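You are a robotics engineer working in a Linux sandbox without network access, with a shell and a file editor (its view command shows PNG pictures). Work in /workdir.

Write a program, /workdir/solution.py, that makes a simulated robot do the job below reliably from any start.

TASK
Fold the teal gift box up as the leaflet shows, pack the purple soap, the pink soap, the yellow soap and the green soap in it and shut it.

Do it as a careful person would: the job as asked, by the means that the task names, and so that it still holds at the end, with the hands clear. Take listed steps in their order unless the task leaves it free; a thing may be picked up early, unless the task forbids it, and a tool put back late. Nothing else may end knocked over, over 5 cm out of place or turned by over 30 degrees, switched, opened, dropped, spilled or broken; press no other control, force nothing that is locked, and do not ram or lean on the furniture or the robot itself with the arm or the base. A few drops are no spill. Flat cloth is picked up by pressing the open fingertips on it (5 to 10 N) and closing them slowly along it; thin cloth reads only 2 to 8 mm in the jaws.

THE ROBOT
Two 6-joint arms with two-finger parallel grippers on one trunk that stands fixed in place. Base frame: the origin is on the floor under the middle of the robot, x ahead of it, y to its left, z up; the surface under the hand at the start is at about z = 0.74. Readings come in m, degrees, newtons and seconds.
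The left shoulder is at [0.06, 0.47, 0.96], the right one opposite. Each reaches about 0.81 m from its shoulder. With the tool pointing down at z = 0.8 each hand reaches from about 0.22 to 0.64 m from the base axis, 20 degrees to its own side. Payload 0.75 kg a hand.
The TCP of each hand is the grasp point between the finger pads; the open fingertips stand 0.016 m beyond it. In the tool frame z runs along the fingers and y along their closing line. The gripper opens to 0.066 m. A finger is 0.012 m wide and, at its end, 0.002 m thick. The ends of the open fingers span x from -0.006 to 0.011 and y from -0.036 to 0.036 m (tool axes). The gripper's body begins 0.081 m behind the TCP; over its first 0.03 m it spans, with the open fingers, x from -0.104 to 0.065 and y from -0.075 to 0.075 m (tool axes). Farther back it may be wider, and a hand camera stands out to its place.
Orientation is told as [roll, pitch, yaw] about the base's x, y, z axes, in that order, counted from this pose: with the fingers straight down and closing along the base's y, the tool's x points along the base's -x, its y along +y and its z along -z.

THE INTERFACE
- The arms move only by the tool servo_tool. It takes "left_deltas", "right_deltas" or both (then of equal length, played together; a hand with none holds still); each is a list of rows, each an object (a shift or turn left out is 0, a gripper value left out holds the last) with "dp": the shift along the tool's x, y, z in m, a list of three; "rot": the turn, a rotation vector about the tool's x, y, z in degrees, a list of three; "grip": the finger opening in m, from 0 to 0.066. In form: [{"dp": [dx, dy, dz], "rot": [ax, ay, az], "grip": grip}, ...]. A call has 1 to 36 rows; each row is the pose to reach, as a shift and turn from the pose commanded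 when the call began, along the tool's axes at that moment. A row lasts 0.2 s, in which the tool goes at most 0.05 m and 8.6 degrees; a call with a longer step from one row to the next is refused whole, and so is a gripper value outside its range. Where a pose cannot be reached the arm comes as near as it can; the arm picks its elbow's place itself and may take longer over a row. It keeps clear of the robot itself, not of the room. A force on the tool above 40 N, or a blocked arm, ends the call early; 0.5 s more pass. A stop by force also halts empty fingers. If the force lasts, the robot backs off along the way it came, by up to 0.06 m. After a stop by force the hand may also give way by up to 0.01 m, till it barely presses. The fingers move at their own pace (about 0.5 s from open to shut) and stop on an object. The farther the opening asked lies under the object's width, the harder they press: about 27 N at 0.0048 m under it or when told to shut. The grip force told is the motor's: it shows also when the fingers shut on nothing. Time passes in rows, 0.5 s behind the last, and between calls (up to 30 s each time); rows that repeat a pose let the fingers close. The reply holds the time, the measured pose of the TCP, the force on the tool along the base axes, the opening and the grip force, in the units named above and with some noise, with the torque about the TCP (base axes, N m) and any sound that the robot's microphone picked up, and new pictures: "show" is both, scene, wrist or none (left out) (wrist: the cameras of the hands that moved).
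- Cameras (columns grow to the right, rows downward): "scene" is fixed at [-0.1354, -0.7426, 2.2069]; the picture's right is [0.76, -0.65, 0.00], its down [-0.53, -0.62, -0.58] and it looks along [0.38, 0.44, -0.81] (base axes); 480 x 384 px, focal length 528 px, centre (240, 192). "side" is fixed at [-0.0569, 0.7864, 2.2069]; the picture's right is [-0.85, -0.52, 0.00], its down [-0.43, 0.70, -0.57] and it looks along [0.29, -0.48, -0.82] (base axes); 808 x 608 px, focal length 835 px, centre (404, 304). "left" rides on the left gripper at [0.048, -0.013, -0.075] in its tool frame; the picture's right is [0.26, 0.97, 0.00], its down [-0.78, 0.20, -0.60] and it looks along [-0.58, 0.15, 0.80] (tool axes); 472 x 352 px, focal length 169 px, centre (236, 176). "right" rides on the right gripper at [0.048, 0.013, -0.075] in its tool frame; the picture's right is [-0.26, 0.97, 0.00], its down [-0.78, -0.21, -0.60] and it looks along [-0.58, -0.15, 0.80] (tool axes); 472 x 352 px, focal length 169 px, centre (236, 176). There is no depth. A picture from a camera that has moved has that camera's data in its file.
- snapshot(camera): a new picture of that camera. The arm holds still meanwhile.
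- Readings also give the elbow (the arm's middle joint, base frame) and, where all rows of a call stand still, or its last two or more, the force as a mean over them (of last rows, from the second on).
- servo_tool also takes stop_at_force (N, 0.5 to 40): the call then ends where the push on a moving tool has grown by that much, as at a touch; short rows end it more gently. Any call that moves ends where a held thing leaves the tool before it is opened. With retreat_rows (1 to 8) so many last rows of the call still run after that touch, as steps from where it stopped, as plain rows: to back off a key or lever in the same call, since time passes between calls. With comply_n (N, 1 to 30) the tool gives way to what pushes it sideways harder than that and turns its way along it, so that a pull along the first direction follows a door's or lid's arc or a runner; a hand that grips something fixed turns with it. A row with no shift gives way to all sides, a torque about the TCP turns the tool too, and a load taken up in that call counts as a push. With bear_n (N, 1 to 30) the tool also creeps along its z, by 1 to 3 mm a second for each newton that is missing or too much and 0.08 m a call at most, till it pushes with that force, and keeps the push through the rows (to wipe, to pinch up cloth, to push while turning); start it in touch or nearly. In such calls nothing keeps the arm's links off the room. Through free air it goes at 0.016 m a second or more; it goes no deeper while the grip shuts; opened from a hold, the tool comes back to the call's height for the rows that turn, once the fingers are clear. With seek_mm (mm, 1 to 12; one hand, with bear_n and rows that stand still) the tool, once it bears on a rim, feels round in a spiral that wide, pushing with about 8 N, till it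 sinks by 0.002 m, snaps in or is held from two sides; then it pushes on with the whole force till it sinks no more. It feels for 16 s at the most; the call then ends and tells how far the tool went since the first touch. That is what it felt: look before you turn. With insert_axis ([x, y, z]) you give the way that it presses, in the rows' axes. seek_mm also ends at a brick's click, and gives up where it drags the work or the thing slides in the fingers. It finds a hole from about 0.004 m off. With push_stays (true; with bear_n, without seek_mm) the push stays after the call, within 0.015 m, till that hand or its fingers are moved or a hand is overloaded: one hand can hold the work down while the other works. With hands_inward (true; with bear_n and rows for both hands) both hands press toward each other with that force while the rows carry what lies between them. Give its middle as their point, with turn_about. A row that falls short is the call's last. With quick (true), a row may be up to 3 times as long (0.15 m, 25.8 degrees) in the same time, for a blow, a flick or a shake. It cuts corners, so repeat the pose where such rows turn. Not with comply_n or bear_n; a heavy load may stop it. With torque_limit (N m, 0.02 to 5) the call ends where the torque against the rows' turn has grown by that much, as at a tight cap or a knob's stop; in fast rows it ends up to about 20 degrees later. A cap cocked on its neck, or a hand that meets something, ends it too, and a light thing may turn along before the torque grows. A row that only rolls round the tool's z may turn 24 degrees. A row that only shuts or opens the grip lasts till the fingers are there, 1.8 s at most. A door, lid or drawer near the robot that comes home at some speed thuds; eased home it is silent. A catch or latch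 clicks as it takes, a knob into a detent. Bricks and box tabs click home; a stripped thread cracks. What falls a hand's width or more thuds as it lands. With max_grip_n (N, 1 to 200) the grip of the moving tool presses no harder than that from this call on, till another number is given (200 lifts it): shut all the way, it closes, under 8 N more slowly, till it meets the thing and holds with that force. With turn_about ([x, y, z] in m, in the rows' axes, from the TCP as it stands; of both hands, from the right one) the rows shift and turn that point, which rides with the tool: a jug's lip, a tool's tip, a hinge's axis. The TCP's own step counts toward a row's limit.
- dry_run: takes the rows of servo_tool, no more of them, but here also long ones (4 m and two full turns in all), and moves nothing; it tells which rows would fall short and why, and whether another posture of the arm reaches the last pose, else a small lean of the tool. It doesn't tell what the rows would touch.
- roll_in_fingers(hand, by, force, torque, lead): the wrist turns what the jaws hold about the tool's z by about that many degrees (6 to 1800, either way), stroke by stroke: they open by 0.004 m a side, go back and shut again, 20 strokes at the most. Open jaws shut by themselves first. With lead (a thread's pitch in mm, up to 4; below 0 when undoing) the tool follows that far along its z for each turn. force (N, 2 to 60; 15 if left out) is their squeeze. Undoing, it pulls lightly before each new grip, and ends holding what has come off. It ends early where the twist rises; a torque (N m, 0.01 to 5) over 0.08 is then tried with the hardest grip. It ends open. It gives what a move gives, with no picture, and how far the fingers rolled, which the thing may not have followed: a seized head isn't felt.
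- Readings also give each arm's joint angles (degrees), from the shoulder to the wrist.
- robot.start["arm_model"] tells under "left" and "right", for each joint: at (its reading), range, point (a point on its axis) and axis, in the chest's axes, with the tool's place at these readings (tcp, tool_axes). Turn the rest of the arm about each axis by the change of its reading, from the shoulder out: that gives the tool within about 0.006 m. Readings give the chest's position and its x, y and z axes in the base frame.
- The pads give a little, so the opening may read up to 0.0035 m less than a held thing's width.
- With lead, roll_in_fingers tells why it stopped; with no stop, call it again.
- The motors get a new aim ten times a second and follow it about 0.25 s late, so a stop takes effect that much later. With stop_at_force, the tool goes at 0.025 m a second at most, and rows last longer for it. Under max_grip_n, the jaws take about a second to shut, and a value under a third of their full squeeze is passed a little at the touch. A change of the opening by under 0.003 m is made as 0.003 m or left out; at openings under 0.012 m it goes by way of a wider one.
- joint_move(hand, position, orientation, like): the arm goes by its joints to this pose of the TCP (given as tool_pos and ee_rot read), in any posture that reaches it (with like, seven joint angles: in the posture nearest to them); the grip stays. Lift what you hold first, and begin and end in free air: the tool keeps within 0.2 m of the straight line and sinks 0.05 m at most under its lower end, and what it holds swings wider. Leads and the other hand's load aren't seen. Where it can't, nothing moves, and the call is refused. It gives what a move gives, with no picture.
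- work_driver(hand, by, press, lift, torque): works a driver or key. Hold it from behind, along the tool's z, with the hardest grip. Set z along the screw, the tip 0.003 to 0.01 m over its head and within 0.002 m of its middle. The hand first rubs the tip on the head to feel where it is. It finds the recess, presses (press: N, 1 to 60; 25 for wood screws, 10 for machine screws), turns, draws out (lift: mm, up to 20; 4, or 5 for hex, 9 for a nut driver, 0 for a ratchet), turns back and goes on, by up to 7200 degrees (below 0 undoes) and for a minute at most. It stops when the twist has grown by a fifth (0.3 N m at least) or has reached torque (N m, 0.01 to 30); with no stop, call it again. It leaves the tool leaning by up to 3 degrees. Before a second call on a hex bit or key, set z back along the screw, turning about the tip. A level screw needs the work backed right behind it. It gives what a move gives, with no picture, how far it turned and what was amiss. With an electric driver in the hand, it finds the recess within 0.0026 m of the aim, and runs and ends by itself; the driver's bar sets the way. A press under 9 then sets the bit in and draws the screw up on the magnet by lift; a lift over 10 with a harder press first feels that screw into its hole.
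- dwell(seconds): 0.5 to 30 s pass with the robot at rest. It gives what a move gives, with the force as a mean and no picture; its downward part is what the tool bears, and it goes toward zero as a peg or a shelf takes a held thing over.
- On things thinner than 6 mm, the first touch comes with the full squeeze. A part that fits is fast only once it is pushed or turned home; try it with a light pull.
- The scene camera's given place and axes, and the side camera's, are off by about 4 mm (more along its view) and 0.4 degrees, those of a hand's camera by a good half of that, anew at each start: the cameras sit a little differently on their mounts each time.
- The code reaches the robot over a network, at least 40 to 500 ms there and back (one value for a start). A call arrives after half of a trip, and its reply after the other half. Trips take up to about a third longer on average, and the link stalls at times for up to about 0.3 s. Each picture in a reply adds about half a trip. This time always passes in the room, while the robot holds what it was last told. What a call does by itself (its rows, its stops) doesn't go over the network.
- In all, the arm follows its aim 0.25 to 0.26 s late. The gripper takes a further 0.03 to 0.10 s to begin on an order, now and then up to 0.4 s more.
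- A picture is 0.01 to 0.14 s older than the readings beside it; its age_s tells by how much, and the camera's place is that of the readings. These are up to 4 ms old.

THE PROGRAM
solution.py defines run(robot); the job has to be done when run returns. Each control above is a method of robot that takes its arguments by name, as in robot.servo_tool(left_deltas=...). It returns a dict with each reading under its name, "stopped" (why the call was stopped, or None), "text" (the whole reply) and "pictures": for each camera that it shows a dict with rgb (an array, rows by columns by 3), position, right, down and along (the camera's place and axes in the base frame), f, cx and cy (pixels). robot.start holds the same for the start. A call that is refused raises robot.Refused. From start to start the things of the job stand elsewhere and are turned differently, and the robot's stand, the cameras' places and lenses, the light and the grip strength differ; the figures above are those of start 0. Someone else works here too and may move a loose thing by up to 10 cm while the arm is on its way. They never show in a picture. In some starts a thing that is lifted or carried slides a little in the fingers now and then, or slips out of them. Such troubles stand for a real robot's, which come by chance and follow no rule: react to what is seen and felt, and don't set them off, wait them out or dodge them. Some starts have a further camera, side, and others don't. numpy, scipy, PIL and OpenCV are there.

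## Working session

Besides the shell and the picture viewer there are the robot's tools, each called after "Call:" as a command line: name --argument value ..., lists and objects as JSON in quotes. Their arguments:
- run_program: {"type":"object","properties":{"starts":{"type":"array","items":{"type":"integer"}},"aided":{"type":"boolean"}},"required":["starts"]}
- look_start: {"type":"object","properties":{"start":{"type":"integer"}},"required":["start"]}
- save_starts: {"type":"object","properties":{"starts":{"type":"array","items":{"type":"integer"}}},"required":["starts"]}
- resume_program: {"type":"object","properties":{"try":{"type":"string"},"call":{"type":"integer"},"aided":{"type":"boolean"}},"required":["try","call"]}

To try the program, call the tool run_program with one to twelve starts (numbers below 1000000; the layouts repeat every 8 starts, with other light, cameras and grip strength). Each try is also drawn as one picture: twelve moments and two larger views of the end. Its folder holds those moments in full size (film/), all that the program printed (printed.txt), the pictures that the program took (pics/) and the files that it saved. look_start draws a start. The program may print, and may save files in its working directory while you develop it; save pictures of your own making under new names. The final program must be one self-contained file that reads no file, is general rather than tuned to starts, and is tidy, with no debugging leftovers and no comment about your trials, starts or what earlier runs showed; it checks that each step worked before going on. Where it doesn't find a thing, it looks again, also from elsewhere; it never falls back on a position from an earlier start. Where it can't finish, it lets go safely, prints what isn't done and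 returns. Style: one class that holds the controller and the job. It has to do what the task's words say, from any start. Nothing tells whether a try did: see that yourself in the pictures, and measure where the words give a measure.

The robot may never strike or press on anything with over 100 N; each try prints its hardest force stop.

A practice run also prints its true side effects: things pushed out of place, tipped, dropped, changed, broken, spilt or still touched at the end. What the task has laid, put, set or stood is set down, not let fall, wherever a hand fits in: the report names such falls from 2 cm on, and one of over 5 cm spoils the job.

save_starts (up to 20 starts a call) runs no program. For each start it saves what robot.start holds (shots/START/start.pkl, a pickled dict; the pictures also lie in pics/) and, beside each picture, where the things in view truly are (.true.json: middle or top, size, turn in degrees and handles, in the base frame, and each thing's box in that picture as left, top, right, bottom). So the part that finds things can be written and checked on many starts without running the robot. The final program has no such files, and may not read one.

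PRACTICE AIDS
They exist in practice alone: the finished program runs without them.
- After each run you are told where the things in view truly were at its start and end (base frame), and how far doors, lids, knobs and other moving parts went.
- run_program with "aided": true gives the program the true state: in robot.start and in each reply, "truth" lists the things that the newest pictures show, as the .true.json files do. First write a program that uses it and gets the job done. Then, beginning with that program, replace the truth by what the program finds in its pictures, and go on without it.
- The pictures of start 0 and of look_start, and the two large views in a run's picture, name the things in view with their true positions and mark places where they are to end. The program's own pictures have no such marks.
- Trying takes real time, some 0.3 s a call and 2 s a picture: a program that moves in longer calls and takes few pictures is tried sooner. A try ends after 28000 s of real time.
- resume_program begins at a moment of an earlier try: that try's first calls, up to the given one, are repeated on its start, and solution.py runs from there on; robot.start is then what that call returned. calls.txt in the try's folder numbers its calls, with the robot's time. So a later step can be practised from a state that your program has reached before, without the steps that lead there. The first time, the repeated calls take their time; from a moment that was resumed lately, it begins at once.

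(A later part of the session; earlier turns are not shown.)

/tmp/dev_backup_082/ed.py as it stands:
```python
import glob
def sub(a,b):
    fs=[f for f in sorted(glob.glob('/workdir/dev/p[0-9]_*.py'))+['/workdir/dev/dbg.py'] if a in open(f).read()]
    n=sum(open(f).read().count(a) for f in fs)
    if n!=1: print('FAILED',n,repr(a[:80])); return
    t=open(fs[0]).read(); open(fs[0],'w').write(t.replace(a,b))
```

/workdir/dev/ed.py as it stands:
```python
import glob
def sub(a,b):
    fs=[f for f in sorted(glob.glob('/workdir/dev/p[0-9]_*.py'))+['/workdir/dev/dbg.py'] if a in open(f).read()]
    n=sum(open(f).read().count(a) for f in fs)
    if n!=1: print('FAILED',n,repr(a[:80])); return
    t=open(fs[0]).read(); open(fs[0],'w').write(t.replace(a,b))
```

View /tmp/v.png

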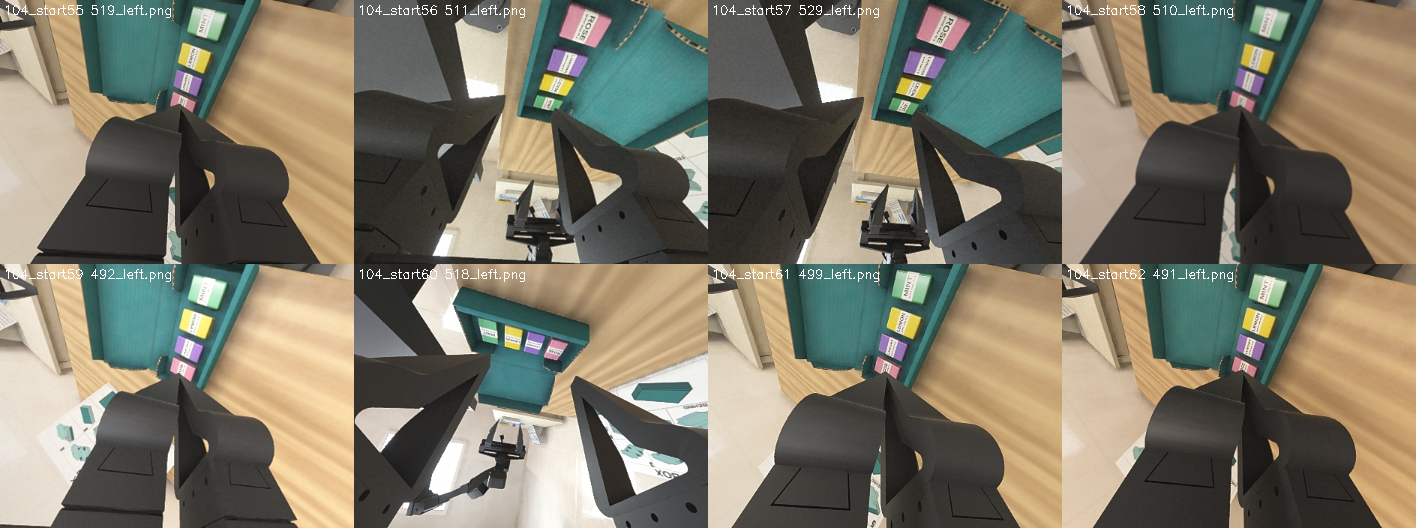

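View /workdir/runs/104_start56/film.png

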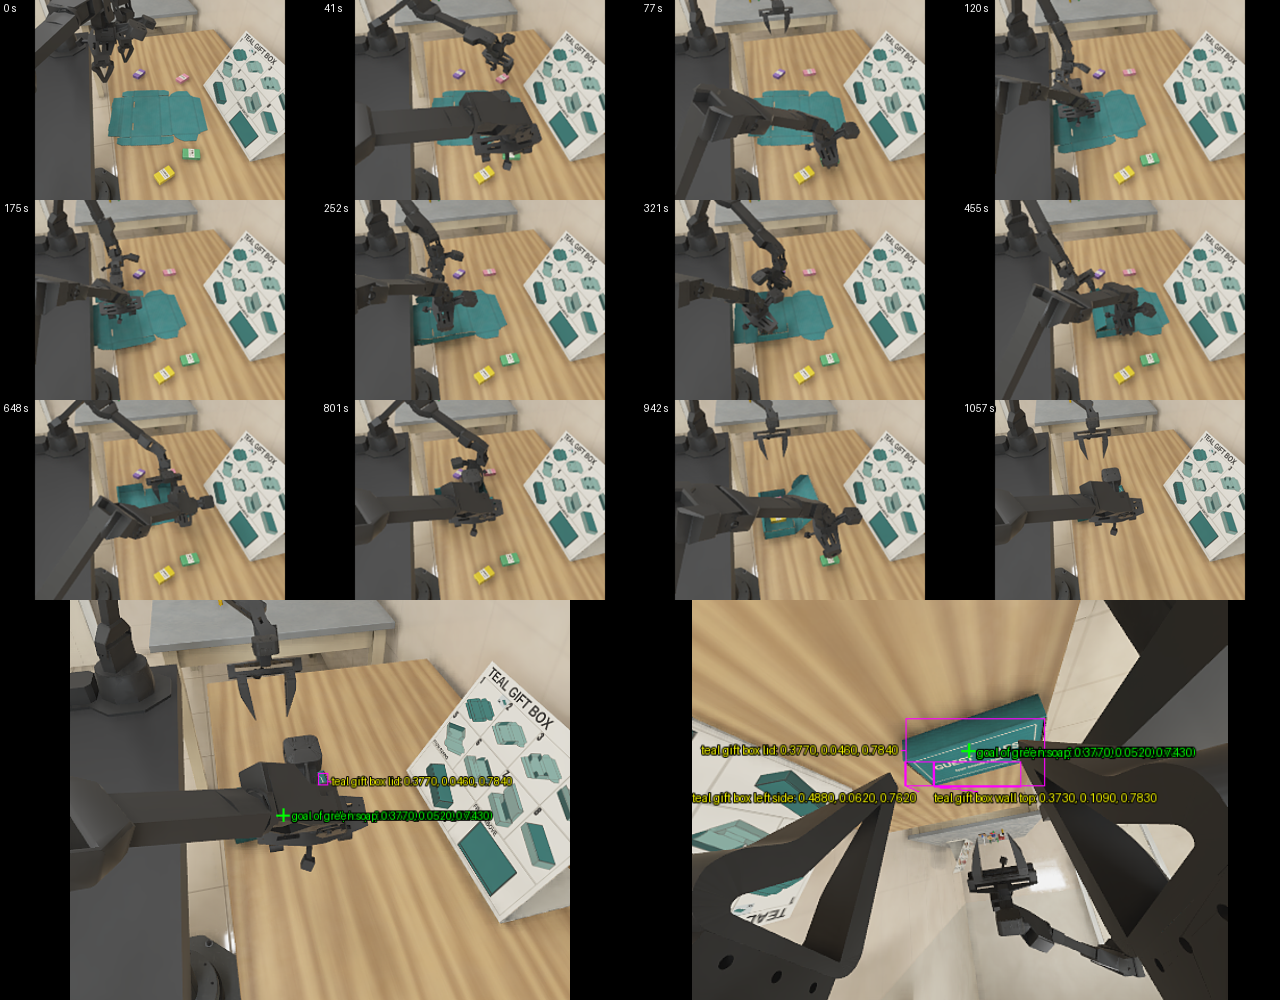

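```bash
cd /workdir; cmp solution.py dev/final_103.py && sed -n 1,232p solution.py
```

```text
"""Fold the teal gift box as its leaflet shows, pack the four soaps in it and shut it.

The hand cameras and the arms are first calibrated on the flat blank. From then on a model of the cut
pattern is fitted to the pictures before each touch and after each step, so that every crease is seen
to have stayed folded before the next one is begun. Card springs back, so creases are bent well past
their angle and held. The joints are soft, so a goal carries the force with which the fingers are to push.

Lengths are in metres, angles in degrees and forces in newtons.
"""
import re
from contextlib import suppress
from functools import partial

import cv2
import numpy as np
from scipy.ndimage import map_coordinates
from scipy.optimize import least_squares
from scipy.spatial.transform import Rotation

HANDS = ("left", "right")
SIGN = {"left": 1, "right": -1}
OTHER = {"left": "right", "right": "left"}
X, Y, Z = np.eye(3)
DOWN = np.diag([-1.0, 1.0, -1.0])  # tool axes at roll, pitch, yaw = 0
TIP = np.array([0.0015, 0.0, 0.016])  # middle of the fingertips, tool frame
OPEN = 0.066
CARD = 0.003
SOAP = np.array([0.062, 0.036, 0.018])
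FLAT = 0.028  # a soap that reads less in the jaws stands on its edge
WOOD = np.array([190, 159, 118])  # the table's red, green and blue, to which all pictures are balanced
SOAP_HUES = {"purple": (240, 305), "pink": (315, 375), "yellow": (33, 75), "green": (100, 152)}
SLOTS = (0.0245, -0.0245, 0.073, -0.073)  # the soaps' places across the tray, the inner ones first
GRASPS = ((15, 0), (25, 0), (35, 0), (35, -25), (35, 25))  # the hand's lean and its turn against a soap, best first
SHUT = {"back": 87, "lid": 94, "tuck": 85}  # the creases of the shut box
SPRUNG = {"back": 52, "lid": 52, "tuck": 66}  # and of one whose lid has sprung open again
ANY = -90  # as a crease's least angle: any will do
NEAR_BODY = 0.24  # behind this x a hand may meet the robot's body
CLEAR = 0.21  # the folding needs the table free this far to both sides
STIFFNESS = np.array([0.75, 4.8, 5.0, 0.5, 0.9, 0.2])  # of the joints, N m per degree

# How far joint offsets (degrees), the box (m, degrees) and a single picture's camera (mm, degrees) may be off.
SURVEY_SPREAD = {"offset": [1, 1, 1, 3, 3, 3], "box": [0.01, 0.01, 0.003, 2], "camera": [1.2] * 3 + [0.25] * 3}
LOOK_SPREAD = {"offset": [0.2] * 3 + [0.5] * 3, "box": [0.01, 0.01, 0.0002, 4], "camera": [0.3] * 3 + [0.1] * 3}

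# From where the hands look at the flat blank: fingertips, yaw, lean and the way that they lean.
SURVEY = (((0, 0.15, 0.11), -90, 0, 90), ((-0.1, 0.13, 0.07), -45, 0, 90), ((0.07, 0.15, 0.07), -135, 15, 135),
          ((-0.08, 0.12, 0.07), 0, 30, 90), ((0, 0.16, 0.06), -90, 35, 90))

# Silhouette edges of the +y finger (tool frame, y counted from the jaw face).
FINGER_EDGES = np.array([
    [[-0.0012, 0.0001, 0.0160], [-0.0204, 0.0054, -0.0366]],
    [[-0.0018, 0.0002, 0.0150], [0.0040, 0.0001, 0.0165]],
    [[0.0074, 0.0034, 0.0186], [0.0174, 0.0222, -0.0284]],
    [[-0.0186, 0.0079, -0.0590], [-0.0186, 0.0079, -0.0694]]])

# Rolling the front wall: the far fingertip's x and z, the opening, the hand's lean back, its push ahead and down.
BEHIND_WALL = ((-0.145, 0.045, 0, 0), (-0.118, 0.055, 0, 8, 0.5), (-0.092, 0.074, 0.01, 10, 0.6),
               (-0.064, 0.081, 0.03, 12, 0.8), (-0.043, 0.078, 0.06, 15, 1.5, 0.5),
               (-0.03, 0.067, 0.06, 22, 1.2, 1.5), (-0.022, 0.054, 0.045, 28, 1, 2))
BEHIND_CURL = ((-0.035, 0.03, OPEN, 6), (0.008, 0.037, OPEN, 6, 1.5), (0.002, 0.066, OPEN, 31, 1.5),
               (-0.022, 0.06, 0.04, 33, 1.5))
# The same, each after the angle by which the other hand leans its side out.
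ROLL = ((8, -0.021, 0.052, 0.045, 28, 1, 2), (8, -0.019, 0.04, 0.044, 18, 1.2, 4), (7, -0.022, 0.028, 0.04, 8, 1, 5),
        (5.5, -0.03, 0.019, 0.031, 3, 1, 5), (3, -0.039, 0.015, 0.022, 0, 1, 5), (1.5, -0.047, 0.013, 0.013, 0, 1, 5))


def turn(axis, degrees):
    axis = np.asarray(axis, float)
    return Rotation.from_rotvec(np.radians(degrees) * axis / np.linalg.norm(axis)).as_matrix()


def from_vector(vector):
    return Rotation.from_rotvec(vector).as_matrix()


def to_vector(matrix):
    return Rotation.from_matrix(matrix).as_rotvec()


def polar(x, y):
    return np.hypot(x, y), np.degrees(np.arctan2(y, x))


def mirrored(points):
    return [(x, -y) for x, y in points[::-1]]


def blank_panels():
    """The cut pattern in the box frame (x toward the lid, y to the left):
    name -> (parent, point on the crease, crease axis, outline)."""
    def whole(half):
        return half + mirrored(half)

    panels = {
        "base": (None, None, None, whole([(-0.0592, 0.1114), (0.0592, 0.1114)])),
        "front": ("base", (-0.0592, 0), Y, whole([(-0.1002, 0.1114), (-0.0592, 0.1114)])),
        "top": ("front", (-0.1002, 0), Y, whole([(-0.1069, 0.109), (-0.1002, 0.109)])),
        "inner": ("top", (-0.1069, 0), Y, whole([(-0.145, 0.1067), (-0.1069, 0.109)])),
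        "back": ("base", (0.0592, 0), -Y, whole([(0.0592, 0.1114), (0.1003, 0.1114)])),
        "lid": ("back", (0.1003, 0), -Y, whole([(0.1003, 0.108), (0.2087, 0.108)])),
        "tuck": ("lid", (0.2087, 0), -Y, whole([(0.2087, 0.1017), (0.2407, 0.091)]))}
    for hand, sign in SIGN.items():
        put = list if sign > 0 else mirrored
        side = hand + " side"
        ear = [(0.0557, 0.1145), (0.0557, 0.151), (0.086, 0.151), (0.106, 0.140), (0.106, 0.1145)]
        panels[side] = ("base", (0, sign * 0.1114), sign * X, put(
            [(-0.0557, 0.1114), (-0.0557, 0.1528), (0.0557, 0.1528), (0.0557, 0.1114)]))
        panels[hand + " front ear"] = (side, (-0.0557, 0), Y, put([(-x, y) for x, y in ear[::-1]]))
        panels[hand + " back ear"] = (side, (0.0557, 0), -Y, put(ear))
        panels[hand + " wing"] = ("lid", (0, sign * 0.107), sign * X, put(
            [(0.106, 0.107), (0.1123, 0.121), (0.1267, 0.1317), (0.1443, 0.140),
             (0.189, 0.140), (0.2017, 0.107)]))
    return panels


def blank_map():
    """Each panel's number, from 1, on a 1 mm grid about the box frame's origin."""
    grid = np.zeros((1000, 1000), np.uint8)
    for number, (*_, outline) in enumerate(PANELS.values(), 1):
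        cv2.fillPoly(grid, [np.round((np.array(outline)[:, ::-1] + 0.5) * 16000).astype(np.int32)], number, shift=4)
    return grid


def blank_rims():
    """Points round every panel: the panel's index, the point and the outward normal."""
    rims = []
    for index, (*_, outline) in enumerate(PANELS.values()):
        for start, end in zip(np.array(outline), np.roll(outline, -1, 0)):
            length = np.linalg.norm(end - start)
            along = (end - start) / length
            for point in start + np.arange(0.003, length - 0.002, 0.004)[:, None] * along:
                on_tab = point[0] < -0.14 and 0.04 < abs(point[1]) < 0.082
                if not on_tab:
                    rims.append((index, [*point, 0], [-along[1], along[0], 0]))
    return [np.array(column) for column in zip(*rims)]


PANELS = blank_panels()
BLANK = blank_map()
RIMS = blank_rims()


def panel_poses(folds):
    """Rotation and shift of each panel in the box frame for these crease angles."""
    poses = {}
    for name, (parent, point, axis, _) in PANELS.items():
        if parent is None:
            poses[name] = (np.eye(3), np.zeros(3))
            continue
        rotation = turn(axis, folds.get(name, 0.0))
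        pivot = np.array([*point, CARD / 2])
        outer, shift = poses[parent]
        poses[name] = (outer @ rotation, outer @ (pivot - rotation @ pivot) + shift)
    return poses


def placed_panels(box, folds):
    """Rotations and shifts of all panels in the base frame."""
    rotations, shifts = (np.array(column) for column in zip(*panel_poses(folds).values()))
    axes = turn(Z, box[3])
    return axes @ rotations, shifts @ axes.T + box[:3]


def rays_through(view, pixels):
    return np.concatenate([(pixels - view["centre"]) / view["f"], np.ones_like(pixels[..., :1])], -1) @ view["axes"]


def covered(view, pixels, panels):
    """Which of these pixels show the card."""
    rotations, shifts = panels
    eyes = np.einsum("pij,pi->pj", rotations, view["position"] - shifts)[:, None]
    ways = rays_through(view, pixels) @ rotations
    reach = (CARD / 2 - eyes[..., 2]) / (ways[..., 2] + 1e-12)
    cells = np.clip((eyes[..., :2] + reach[..., None] * ways[..., :2]) * 1000 + 500.5, 0, 999).astype(int)
    return ((BLANK[cells[..., 0], cells[..., 1]] == np.arange(1, len(shifts) + 1)[:, None]) & (reach > 0)).any(0)


def project(view, points):
    local = (points - view["position"]) @ view["axes"].T
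    depth = np.maximum(local[..., 2:], 1e-3)
    return view["centre"] + view["f"] * local[..., :2] / depth


def silhouette(view, corners):
    """Which pixels show the convex body that has these corners."""
    mask = np.zeros(view["rgb"].shape[:2], np.uint8)
    outline = np.clip(project(view, corners) - 0.5, -2000, 2000)
    cv2.fillConvexPoly(mask, cv2.convexHull(np.round(outline * 16).astype(np.int32)), 1, shift=4)
    return mask > 0


def on_level(view, pixels, height):
    rays = rays_through(view, pixels)
    return view["position"] + rays * (height - view["position"][2]) / np.minimum(rays[..., 2:], -1e-3)


def from_above(view, xs, ys, height):
    """The picture's colours on a level grid, with a row for each x."""
    grid = np.stack(np.meshgrid(xs, ys, height, indexing="ij"), -1)[:, :, 0]
    pixels = project(view, grid).astype(np.float32) - 0.5
    return cv2.remap(view["rgb"], pixels[..., 0], pixels[..., 1], cv2.INTER_LINEAR)


def profiles(image, pixels, normals, offsets):
    """The image sampled along a short line through each pixel."""
    at = pixels[:, None] + offsets[None, :, None] * normals[:, None] - 0.5
    return map_coordinates(image, [at[..., 1], at[..., 0]], order=1, cval=np.nan)


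def peaks(score, offsets):
    """Height and sub-sample place of each row's highest peak."""
    rows = np.arange(len(score))
    best = score.argmax(1)
    inner = np.clip(best, 2, score.shape[1] - 3)
    height = score[rows, best] * (best == inner)
    near = np.arange(-2, 3)
    weight = np.maximum(score[rows[:, None], inner[:, None] + near] - 0.6 * height[:, None], 1e-9)
    return height, (weight * offsets[inner[:, None] + near]).sum(1) / weight.sum(1)


def soften(residual, scale):
    """Residuals whose squares give a Cauchy loss."""
    return np.sign(residual) * scale * np.sqrt(np.log1p((residual / scale) ** 2))


class Trouble(Exception):
    """A step of the job did not work."""


class BoxPacker:
    def __init__(self, robot):
        self.robot = robot
```

```bash
cd /workdir; sed -n 594,1012p solution.py
```

```text
        self.both(lambda hand: [self.eased(hand), self.raised(self.goal[hand], height), pose(hand)], hold=2, free=True)
    # ---- cameras ----

    @staticmethod
    def nominal_mount(hand):
        sign = SIGN[hand]
        return (np.array([0.0474, -sign * 0.0127, -0.0746]),
                np.array([[sign * 0.2565, 0.9665, 0.0], [-0.7755, sign * 0.2058, -0.5968],
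                          [-0.5768, sign * 0.1531, 0.8024]]))

    def shot(self, camera, reply=None):
        """A picture with what is needed to place its camera."""
        picture = (reply or self.call("snapshot", camera=camera))["pictures"][camera]
        shot = {"camera": camera, "rgb": picture["rgb"], "f": picture["f"],
                "centre": np.array([picture["cx"], picture["cy"]], float),
                "position": np.array(picture["position"]),
                "axes": np.array([picture["right"], picture["down"], picture["along"]])}
        if camera in HANDS:
            shot["joints"] = self.read_joints(camera)
            shot["width"] = self.reading[camera + "_gripper_width"]
        return self.balanced(shot)

    def balanced(self, shot):
        """The shot without its camera's brightness and colour cast, as its first view of the table shows them.
        Overexposed red is restored as wood would have it."""
        camera = shot["camera"]
        red, green, blue = cv2.split(np.float32(shot["rgb"]))
        restored = (red > 245) * (green + np.minimum(0.75 * (green - blue), 0.19 * green))
        shot = dict(shot, rgb=cv2.merge([np.maximum(red, restored), green, blue]), overexposed=red > 245)
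        if camera not in self.gain:
            table = from_above(shot, np.arange(0.3, 0.6, 0.005), np.arange(-0.45, 0.45, 0.005), self.box[2])
            wood = table[self.colours(table)[1] > 0.05]
            if len(wood) > 500:
                self.gain[camera] = WOOD / np.median(wood, 0)
        return dict(shot, rgb=np.float32(shot["rgb"] * self.gain.get(camera, 1)))

    def tool_view(self, shot, mount):
        position, axes = self.nominal_mount(shot["camera"])
        return dict(shot, position=position + mount[:3] / 1000, axes=axes @ from_vector(np.radians(mount[3:])).T)

    def view(self, shot, offset=None, error=None):
        """The shot with its camera where it truly was; error is a further shift (mm) and turn (degrees)."""
        hand = shot["camera"]
        position, axes = shot["position"], shot["axes"]
        if hand in HANDS:
            local = self.tool_view(shot, self.mount[hand])
            at, tool = self.links(hand, shot["joints"] + (self.offset[hand] if offset is None else offset))[:2]
            position, axes = at + tool @ local["position"], local["axes"] @ tool.T
        if error is not None:
            position, axes = position + error[:3] / 1000, axes @ from_vector(np.radians(error[3:])).T
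        return dict(shot, position=position, axes=axes)

    def calibrate_mount(self, hand, shots):
        """Find how the hand camera sits on its mount from the outline of the open fingers."""
        points, along, inside = [], [], []
        for sign in (1, -1):
            for (start, end), count in zip(FINGER_EDGES, (24, 4, 20, 6)):
                flip, jaw = np.array([1, sign, 1]), shots[0]["width"] / 2 * Y
                points += [(start + part * (end - start) + jaw) * flip for part in np.linspace(0, 1, count)]
                along += [(end - start) * flip * 0.01] * count
                inside += [(np.array([0, 0.006, min(-0.01, start[2] - 0.005)]) + jaw) * flip] * count
        points, along, inside = np.array(points), np.array(along), np.array(inside)

        def outline(mount):
            view = self.tool_view(shots[0], mount)
            pixels = project(view, points)
            normals = (project(view, points + along) - pixels) @ [[0, 1], [-1, 0]]
            normals *= np.sign(((pixels - project(view, inside)) * normals).sum(1))[:, None]
            return pixels, normals / np.linalg.norm(normals, axis=1)[:, None]

        mount = np.zeros(6)
        for reach in (16, 10, 5, 3, 2):
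            pixels, normals = outline(mount)
            offsets = np.arange(-reach - 3, reach + 3.01, 0.25)
            found = []
            for shot in shots:
                light = profiles(shot["rgb"] @ np.float32([0.3, 0.59, 0.11]), pixels, normals, offsets)
                rise = np.nan_to_num(light[:, 16:-8] - light[:, 8:-16]) * (light[:, :-24] < 90)
                height, place = peaks(rise, offsets[12:-12])
                found.append((pixels + place[:, None] * normals, height > 20))

            def residuals(trial):
                at, across = outline(trial)
                gaps = [((target - at) * across).sum(1)[good] for target, good in found]
                return np.r_[soften(np.concatenate(gaps) / 0.5, max(reach / 3, 1)), trial / [2, 2, 2, 0.25, 0.25, 0.25]]

            mount = least_squares(residuals, mount).x
        self.mount[hand] = mount

    # ---- the flat blank ----

    @staticmethod
    def colours(rgb):
        """How teal and how much like bare wood each pixel is."""
        red, green, blue = np.moveaxis(rgb.astype(np.float32), 2, 0)
        total = red + green + blue + 30
        teal = (np.minimum(green, blue) - red - 1.5 * np.maximum(green - blue - 0.04 * total, 0)) / total
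        return teal, np.minimum((red - blue) / total, (red - 70) / 300)

    @staticmethod
    def blank_distance():
        """Signed distance to the flat blank's outline on a 1 mm grid about the box frame's origin."""
        mask = cv2.morphologyEx((BLANK > 0).astype(np.uint8), cv2.MORPH_CLOSE, np.ones((5, 5), np.uint8))
        return (cv2.distanceTransform(1 - mask, cv2.DIST_L2, 5) - cv2.distanceTransform(mask, cv2.DIST_L2, 5)) / 1000

    def find_blank(self, shots):
        """The blank's rough place: where it covers the most teal and the least wood in the fixed cameras."""
        cell, score = 0.004, 0
        xs, ys = np.arange(0, 0.9, cell), np.arange(-0.6, 0.6, cell)
        for shot in shots:
            teal, wood = self.colours(from_above(shot, xs, ys, self.box[2]))
            score = score + (teal > 0.06).astype(np.float32) - (wood > 0.08)
        distance = self.blank_distance()
        local = np.stack(np.meshgrid(*[np.arange(-75, 76) * cell] * 2, indexing="ij"), -1)
        best = (-np.inf, None)
        for yaw in range(-90, 91, 2):
            index = np.round(local @ turn(Z, yaw)[:2, :2] * 1000 + 500).astype(int)
            gap = distance[index[..., 0], index[..., 1]]
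            pattern = ((gap < 0) - 1.0 * ((gap >= 0) & (gap < 0.015))).astype(np.float32)
            match = cv2.filter2D(score, -1, pattern, borderType=cv2.BORDER_CONSTANT) / (gap < 0).sum()
            if match.max() > best[0]:
                row, column = np.unravel_index(match.argmax(), match.shape)
                best = (match.max(), np.array([xs[row], ys[column], self.box[2], yaw]))
        return best[1] if best[0] > 0.35 else None

    def rough_offsets(self, hand, shots):
        """Joint offsets that lay the border between teal and wood roughly on the blank's outline."""
        distance = self.blank_distance()
        axes, origin = self.box_frame()
        borders = []
        for shot in shots:
            teal, wood = self.colours(shot["rgb"])
            near_wood = cv2.dilate((wood > 0.08).astype(np.uint8), np.ones((5, 5), np.uint8)) > 0
            pixels = np.argwhere((teal > 0.06) & near_wood)[::8, ::-1] + 0.5
            spots = on_level(self.view(shot), pixels, origin[2] + CARD)
            borders.append(pixels[np.linalg.norm(spots - origin, axis=1) < 0.33])

        def residuals(offset, scale):
            gaps = []
            for shot, pixels in zip(shots, borders):
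                local = (on_level(self.view(shot, offset), pixels, origin[2] + CARD) - origin) @ axes
                gaps.append(map_coordinates(distance, local[:, :2].T * 1000 + 500, order=1, mode="nearest"))
            return np.r_[soften(np.concatenate(gaps) / 0.01, scale), offset / [1, 1, 1, 3, 3, 3]]

        for scale in (3, 1, 0.4):
            self.offset[hand] = least_squares(residuals, self.offset[hand], args=(scale,), diff_step=None).x

    # ---- following the box as it is folded ----

    def votes(self, shots):
        """For each shot its view, and a thinned-out set of its teal (+1) and wood (-1) pixels."""
        samples = []
        for shot in shots:
            teal, wood = self.colours(cv2.resize(shot["rgb"], None, fx=0.2, fy=0.2, interpolation=cv2.INTER_AREA))
            vote = (teal > 0.06).astype(float) - (wood > 0.08)
            samples.append((self.view(shot), np.argwhere(vote)[:, ::-1] * 5 + 2.5, vote[vote != 0]))
        return samples

    @staticmethod
    def votes_covered(samples, box, folds):
        panels = placed_panels(box, folds)
        return np.concatenate([vote[covered(view, pixels, panels)] for view, pixels, vote in samples])

    def agreement(self, samples):
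        """Near 1 where the model lies on teal, less where it lies on wood."""
        votes = self.votes_covered(samples, self.box, self.folds)
        return votes.sum() / (len(votes) + 20)

    def search_box(self, samples, boxes, guesses):
        """From the best of these places and each guess at some creases, move the
        model till it covers the most teal and the least wood."""
        unsure = list(guesses[0])

        def score(values):
            return self.votes_covered(samples, values[:4], {**self.folds, **dict(zip(unsure, values[4:]))}).sum()

        def climb(values):
            best = score(values)
            for size in (8, 4, 2, 1, 2, 1):
                moved = True
                while moved:
                    moved = False
                    for step in np.vstack([steps, -steps]) * size:
                        trial = values + step
                        value = score(trial) if np.all(trial[4:] > -5) else best
                        if value > best + 2 * size:
                            best, values, moved = value, trial, True
            return values

        steps = np.delete(np.diag([0.002, 0.002, 0, 1.0] + [3.0] * len(unsure)), 2, 0)
        starts = [max((np.r_[box, [guess[name] for name in unsure]] for box in boxes), key=score) for guess in guesses]
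        ends = [climb(start) for start in starts]
        values = ends[np.argmax([score(end) - 5 * rank for rank, end in enumerate(ends)])]
        self.box = values[:4]
        self.folds.update(zip(unsure, values[4:]))

    def rim_edges(self, view, panels, reach):
        """The rim points that are seen against the table: panel, point, pixel where it is, edge normal."""
        index, local, outward = RIMS
        rotations, shifts = panels[0][index], panels[1][index]
        above = np.einsum("ni,ni->n", rotations[..., 2], view["position"] - shifts) > CARD / 2
        local = local + CARD * above[:, None] * Z

        def seen(points):
            return project(view, np.einsum("nij,nj->ni", rotations, points) + shifts)
        pixels = seen(local)
        normals = (seen(local + np.cross(outward, Z) * 0.001) - pixels) @ [[0, 1], [-1, 0]]
        normals *= np.sign(((seen(local + outward * 0.001) - pixels) * normals).sum(1))[:, None]
        normals /= np.linalg.norm(normals, axis=1)[:, None] + 1e-12
        strip = np.maximum(((seen(local * [1, 1, 0] + CARD * ~above[:, None] * Z) - pixels) * normals).sum(1), 0)
        beyond = pixels + (strip[:, None] + 3) * normals
        free = ~covered(view, beyond, panels) & ~covered(view, beyond + reach * normals, panels)
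        free &= covered(view, pixels - 2.5 * normals, panels)
        offsets = np.arange(-reach - 4, reach + 4.01, 0.5)
        teal = np.nan_to_num(profiles(self.colours(view["rgb"])[0], pixels, normals, offsets))
        red = np.nan_to_num(profiles(view["rgb"][..., 0], beyond, normals, offsets))
        fall = (teal[:, 6:-10] - teal[:, 10:-6]) * (teal[:, 2:-14] > 0.05) * (red[:, 10:-6] > 80)
        height, place = peaks(fall, offsets[8:-8])
        good = free & (height > 0.05)
        return index[good], local[good], (pixels + place[:, None] * normals)[good], normals[good]

    def fit_box(self, shots, unsure, spread, reaches):
        """Fit the box, its creases and the arms' joint offsets to its outline in hand pictures,
        and keep the angles of the unsure creases."""
        loose = {name: 10.0 if name in unsure else 4.0 for name, angle in self.folds.items() if angle or name in unsure}
        count = 16 + len(loose)
        spread = np.r_[spread["offset"], spread["offset"], spread["box"], list(loose.values()),
                       np.tile(spread["camera"], len(shots))]
        start = np.r_[self.calibrated["left"], self.calibrated["right"], self.box,
                      [self.folds[name] for name in loose], np.zeros(6 * len(shots))]
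        used = [np.r_[6 * HANDS.index(shot["camera"]) + np.arange(6), 12:count, count + 6 * number + np.arange(6)]
                for number, shot in enumerate(shots)]

        def scene(own, shot):
            folds = {**self.folds, **dict(zip(loose, own[10:]))}
            return self.view(shot, own[:6], own[-6:]), placed_panels(own[6:10], folds)

        def gaps(own, shot, edges):
            (view, (rotations, shifts)), (index, local, pixels, normals) = scene(own, shot), edges
            points = np.einsum("nij,nj->ni", rotations[index], local) + shifts[index]
            return ((project(view, points) - pixels) * normals).sum(1)

        values = np.r_[self.offset["left"], self.offset["right"], start[12:]]
        for reach in reaches:
            found = [self.rim_edges(*scene(values[part], shot), reach) for part, shot in zip(used, shots)]
            for _ in range(3):
                normal, slope = np.diag(spread ** -2.0), (values - start) / spread ** 2
                for part, shot, edges in zip(used, shots, found):
                    gap = gaps(values[part], shot, edges)
                    jacobian = np.stack([(gaps(values[part] + nudge, shot, edges) - gap) / nudge.max()
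                                         for nudge in np.diag(spread[part]) * 1e-3], 1)
                    weight = 1 / (1 + (gap / (reach / 4)) ** 2)
                    normal[np.ix_(part, part)] += jacobian.T @ (jacobian * weight[:, None])
                    slope[part] += jacobian.T @ (gap * weight)
                values = values - np.linalg.solve(normal, slope)
        for shot, part in zip(shots, used):
            self.offset[shot["camera"]] = values[part[:6]]
        self.box = values[12:16]
        self.folds.update((name, angle) for name, angle in zip(loose, values[16:]) if name in unsure)

    def look(self, *guesses, helpers=(), earlier=()):
        """Find the box from where the hands are. Each guess holds angles that the same few creases may have."""
        guesses = guesses or ({},)
        shots = [*earlier, *(self.shot(hand) for hand in HANDS)]
        samples, last = self.votes(shots + [self.shot(camera) for camera in helpers]), self.box
        self.search_box(samples, [last], guesses)
        if self.agreement(samples) < 0.8:
            shifts, yaws = np.arange(-0.12, 0.121, 0.03), range(-40, 41, 20)
            self.search_box(samples, [last + [x, y, 0, yaw] for x in shifts for y in shifts for yaw in yaws], guesses)
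        if self.agreement(samples) < 0.6:
            self.box = last
            raise Trouble("the box is not seen")
        self.fit_box(shots, list(guesses[0]), LOOK_SPREAD, (8, 4, 2))
        for hand in HANDS:
            self.rebase(hand)
        return shots

    def inspect(self, *guesses):
        """Find the box from above; failing that, from the sides and with the help of the fixed cameras."""
        for pose, helpers in ((self.over_box, ()), (self.over_side, self.fixed), (self.over_box, self.fixed)):
            if self.attempt(self.rise_to, pose):
                with suppress(Trouble):
                    return self.look(*guesses, helpers=helpers)
        raise Trouble("the box is not seen")

    def look_closer(self, shots, guesses):
        """Add a view from straight above, which shows the flaps that these shots have edge-on."""
        self.rise_to(self.over_middle)
        self.look(*guesses, earlier=shots)
        self.rise_to(self.over_box)

    def approach(self, goals, height=None):
        """Hover over the goals that a function gives, find the box from there, and go down to them."""
        for _ in range(3):
            self.travel({hand: self.raised(goal, height) for hand, goal in goals().items()}, height, hold=2)
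            last = self.box
            self.look()
            if self.stands_at(last):
                self.travel(goals(), height)
                return
            self.rise_to(self.over_box)
        raise Trouble("the box does not stay where it is")

    # ---- the table and the soaps ----

    def find_edge(self, shots):
        """The x at which the wood begins, beside the box."""
        xs, found = np.arange(0.19, 0.32, 0.001), []
        for shot in shots:
            ys = SIGN[shot["camera"]] * np.arange(0.2, 0.36, 0.005)
            wood = self.colours(from_above(self.view(shot), xs, ys, self.box[2]))[1]
            height, place = peaks(np.median(wood[6:] - wood[:-6], 1)[None], xs[3:-3])
            found += list(place[height > 0.03])
        if not found:
            raise Trouble("the table's edge is not seen")
        return np.mean(found)

    def soap_votes(self, view, name):
        """+1 where a view has that soap's colour, -1 where it has another, and less where that tells little."""
        hue, saturation, value = cv2.split(cv2.cvtColor(np.float32(view["rgb"] / WOOD[0]), cv2.COLOR_RGB2HSV))
        low, high = SOAP_HUES[name]
        coloured = (saturation > 0.2) & (value > 0.3)
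        own = (coloured | (saturation * value > 0.13)) & ((hue - low) % 360 < high - low)
        if name == "yellow":  # it is richer or lighter than the wood
            rich = view["rgb"][..., 2] < 0.6 * view["rgb"][..., 1]
            own &= rich & (value > 0.5) | coloured & (hue > 44) & (value > 0.95)
        doubt = np.ones_like(value)
        for rotation, shift, (parent, *_, outline) in zip(*placed_panels(self.box, self.folds), PANELS.values()):
            if parent:  # a wall may hide the soap
                doubt[silhouette(view, outline @ rotation.T[:2] + shift)] = 0.25
        doubt[view["overexposed"]] = 0.1
        print_like = (name == "green") & (value < 0.62)  # the lid's print in the shade
        return np.where(own, 1 - 0.75 * print_like, -doubt * coloured)

    @staticmethod
    def fit_soap(samples, level):
        """The place at which a soap's outline covers most of its colour in these views and their votes,
        and the largest share of the outline that has the colour."""
        spots = np.vstack([on_level(view, np.argwhere(vote == 1)[:, ::-1] + 0.5, level + 0.014)[:, :2]
                           for view, vote in samples])
        counts, xs, ys = np.histogram2d(*spots.T, [np.arange(0.2, 0.8, 0.01), np.arange(-0.6, 0.6, 0.01)])
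        counts = cv2.GaussianBlur(counts, (0, 0), 2.5)
        row, column = np.unravel_index(counts.argmax(), counts.shape)
        corners = SOAP * [[x, y, z] for x in (-0.5, 0.5) for y in (-0.5, 0.5) for z in (0, 1)]

        def inside(place):
            return [vote[silhouette(view, corners @ turn(Z, place[3]).T + place[:3])] for view, vote in samples]

        def score(place):
            return sum(votes.sum() for votes in inside(place))

        shifts = np.arange(-0.015, 0.03, 0.01)
        place = max((np.array([xs[row] + x, ys[column] + y, level, yaw])
                     for x in shifts for y in shifts for yaw in range(-90, 90, 15)), key=score)
        steps = np.diag([0.001, 0.001, 0, 1.5])[[0, 1, 3]]
        for size in (8, 4, 4, 2, 2, 1, 1, 0.5):
            for step in steps * size:
                trials = place + np.arange(-2, 3)[:, None] * step
                scores = np.array([score(trial) for trial in trials])
                place = trials[scores == scores.max()].mean(0)
        place[3] = (place[3] + 90) % 180 - 90
        return place, max(votes.clip(0).sum() / (len(votes) + 30) for votes in inside(place))

    def find_soap(self, name, shots, packed=False):
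        """Note where the soap is seen in these shots, and tell whether it is seen at all."""
        samples = [(view, self.soap_votes(view, name)) for view in map(self.view, shots)]
        place, share = self.fit_soap(samples, self.box[2] + CARD * packed)
        seen = share > (0.15 if packed else 0.25)
        if seen:
            self.soaps[name] = np.r_[place[:2], self.box[2], place[3]]
        return seen

    def find_soaps(self, names):
        """Look for these soaps over both sides of the table, then over the box, then with the fixed cameras."""
        for pose, cameras in ((self.over_side, HANDS), (self.over_box, HANDS),
                              (self.over_box, self.fixed), (self.over_side, self.fixed)):
            self.rise_to(pose)
            shots = [self.shot(camera) for camera in cameras]
            names = [name for name in names if not self.find_soap(name, shots)]
            if not names:
                return
        raise Trouble("the %s soap is not seen" % names[0])

    def survey(self):
        """Find the flat blank and the table's edge, and calibrate arms and hand cameras on the blank."""
        self.both(lambda hand: [self.over_side(hand)], hold=2, free=True)
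        box = self.find_blank([self.shot(camera) for camera in self.fixed])
        beside = [self.shot(hand) for hand in HANDS]
        if box is None:
            self.both(lambda hand: [self.over_box(hand)], hold=2, free=True)
            box = self.find_blank([self.view(self.shot(camera)) for camera in self.fixed + HANDS])
        if box is None:
            raise Trouble("the flat box is not seen")
        self.box, shots = box, []
        frame = np.array([max(box[0], 0.39), 0.5 * box[1], box[2], 0])
        poses = [partial(self.pose, tip=tip, yaw=yaw, lean=lean, toward=toward, frame=frame)
                 for tip, yaw, lean, toward in SURVEY]
        for pose in poses + [self.over_box]:
            reply = self.both(lambda hand: [pose(hand)], hold=2, show="wrist", free=True)
            shots += [self.shot(hand, reply) for hand in HANDS]
        for hand in HANDS:
            own = [shot for shot in shots if shot["camera"] == hand]
            self.calibrate_mount(hand, own)
            self.rough_offsets(hand, own)
        self.fit_box(shots, (), SURVEY_SPREAD, (10, 6, 3, 2))
        for hand in HANDS:
            self.rebase(hand)
        if min(self.agreement([sample]) for sample in self.votes(shots)) < 0.8:
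            raise Trouble("the pictures of the flat box do not agree")
        self.calibrated = dict(self.offset)
        self.edge = self.find_edge(beside)

    # ---- folding the tray ----

    def hold_down(self, hand, spot, force=10.0, yaw=-90, lean=25, height=None, frame=None):
        """Pin the card to the table with the fingertips."""
        def at(z, push=0):
            return self.pose(hand, (*spot, z), yaw, lean, grip=0.05, push=(0, 0, -push), frame=frame)
        self.travel({hand: at(0.02)}, height)
```

```bash
cd /workdir; tail -22 solution.py; cat dev/final.py; head -3 dev/p2_cal.py | cat -A | cut -c1-60; python3 -m pyflakes solution.py 2>&1 | head; sed -n '/def shut_lid/,/def press_lid/p' solution.py
```

```text
    def stages(self):
        return (("find the box and the soaps", self.prepare), ("fold the sides up", self.fold_sides),
                ("fold the ears in", self.fold_all_ears), ("fold the front wall up", self.fold_front),
                ("roll the inner wall over", self.lock), ("fold the lid's flaps", self.fold_flaps),
                ("fold the back wall up", self.fold_back), ("pack the soaps", self.pack), ("shut the lid", self.shut))

    def work(self):
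        stages = self.stages()
        for number, (_, stage) in enumerate(stages):
            try:
                stage()
            except Trouble as trouble:
                print("Giving up: %s. Not done: %s." % (trouble, ", ".join(name for name, _ in stages[number:])))
                self.back_off()
                self.attempt(self.rise_to, self.over_box)
                return
        print("The box is folded, packed and shut.")


def run(robot):
    BoxPacker(robot).work()
# builds the final program (no reports) as /workdir/solution.py
import glob,re
t=''.join(open(f).read() for f in sorted(glob.glob('/workdir/dev/p[0-9]_*.py')))
t=t.replace('\n    def report(self, *items):\n        pass\n','')
t=re.sub(r'(?m)^ *self\.report\w*[ (].*\n','',t)
t=re.sub(r'(?m)^.*# dev\n','',t)
t+='\n\ndef run(robot):\n    BoxPacker(robot).work()\n'
open('/workdir/solution.py','w').write(t); compile(t,'solution.py','exec'); print(len(t.split('\n')),'lines', 'report' in t)
    # ---- cameras ----$
$
    @staticmethod$
python3.13: No module named pyflakes
    def shut_lid(self):
        """The right hand brings the lid down. The left one straddles the front wall, and its inner
        finger keeps the tuck steep till the tuck's edge is down behind the wall."""
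        def on_lid(back, lid, away=0.0):
            lid = 53 if bent else lid
            reach = np.interp(lid, [8, 25, 40, 53], [0.095, 0.075, 0.062, 0.052])
            lean = np.interp(lid, [8, 25, 40, 53], [50, 48, 45, 47])
            rotation, shift = panel_poses({"back": back, "lid": lid})["lid"]
            x, _, z = rotation @ [0.1003 + reach, 0, -0.003] + shift
            force = rotation[:, 2] * 0.1 / reach * (away == 0)
            return self.pose("right", (0, x + away, z), 0, lean, 90, OPEN, -1, (0, force[0], force[2]), self.sideways())

        def on_back(lean, ahead, down):
            return self.pose("right", (0, 0.0625, 0.03), 0, lean, 90, OPEN, 1, (0, -ahead, -down), self.sideways())

        def on_front(y, z, lean=25, grip=0.033, ahead=0.0):
            return self.pose("left", (0, y, z), 0, lean, 90, grip, 1, (0, -ahead, 0), self.sideways())

        def guide(*steps):
            self.steer({"left": [on_front(0.0635, 0.021, lean, grip, 1.2) for lean, grip, _, _ in steps],
                        "right": [on_back(lean, 1.2, down) for _, _, lean, down in steps]},
                       2, step=0.008, max_grip_n=10)
        self.move_tray(self.edge + 0.115, 0.03, -90)
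        bent = self.folds["lid"] > 22
        back = self.folds["back"] + self.folds["lid"] - 53 * bent
        self.approach(lambda: {"left": on_front(0.074, 0.02, 35, 0), "right": on_lid(back - 5, 0, 0.04)})
        self.follow({"left": [on_front(0.064, 0.02, 35, 0)]})
        self.follow({"right": [on_lid(back, 0), on_lid(65, 8), on_lid(88, 12)]}, step=0.008)
        self.steer({"right": [on_lid(90, lid) for lid in (25, 40, 53)],
                    "left": [on_front(0.064, 0.02, 35, 0)] * 3}, 3, step=0.008)
        self.follow({"left": [on_front(0.085, 0.025, 35, 0), on_front(0.111, 0.051)],
                     "right": [on_back(40, 0, 2)]}, step=0.01)
        self.folds.update(back=90, lid=53)
        self.look()
        self.steer({"left": [on_front(0.091, 0.048), on_front(0.079, 0.042, ahead=1.2),
                             on_front(0.069, 0.036, ahead=1.2)],
                    "right": [on_back(40, ahead, 2) for ahead in (0, 1, 1.2)]}, 2, step=0.008)
        guide((26, 0.031, 38, 2), (29, 0.028, 32, 3), (33, 0.024, 26, 3.5), (37, 0.021, 21, 4), (38, 0.021, 19, 5))
        for _ in range(2):
            if self.tip("right", -1)[2] > 0.059:
                guide((38, 0.028, 19, 5), (38, 0.021, 19, 7))
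        if self.tip("right", -1)[2] > 0.064:
            raise Trouble("the lid does not come down")
        # The left jaws may have clamped the wall: they open a little before they leave.
        for y, z, ahead in (*np.linspace((0.068, 0.0175, 1.2), (0.079, 0.0445, 0), 5), (0.133, 0.059, 0)):
            self.follow({"left": [on_front(y, z, 38, 0.027, ahead)], "right": [on_back(19, 0, 5)]}, step=0.008)
        self.follow({"right": [on_back(16, 0, 5), on_back(12, 0, 7)]}, step=0.008)
        self.wait(3)

    def press_lid(self):
```

```bash
cd /workdir/dev; sed -i '1i\\' p2_cal.py; python3 - <<'E'
from ed import sub
sub(", args=(scale,), diff_step=None).x", ", args=(scale,)).x")
E
cd /workdir; python3 dev/final.py; diff solution.py dev/final_103.py; cp solution.py dev/final_105.py
```

```text
1601 lines False
595d594
< 
740c739
<             self.offset[hand] = least_squares(residuals, self.offset[hand], args=(scale,)).x
---
>             self.offset[hand] = least_squares(residuals, self.offset[hand], args=(scale,), diff_step=None).x
```

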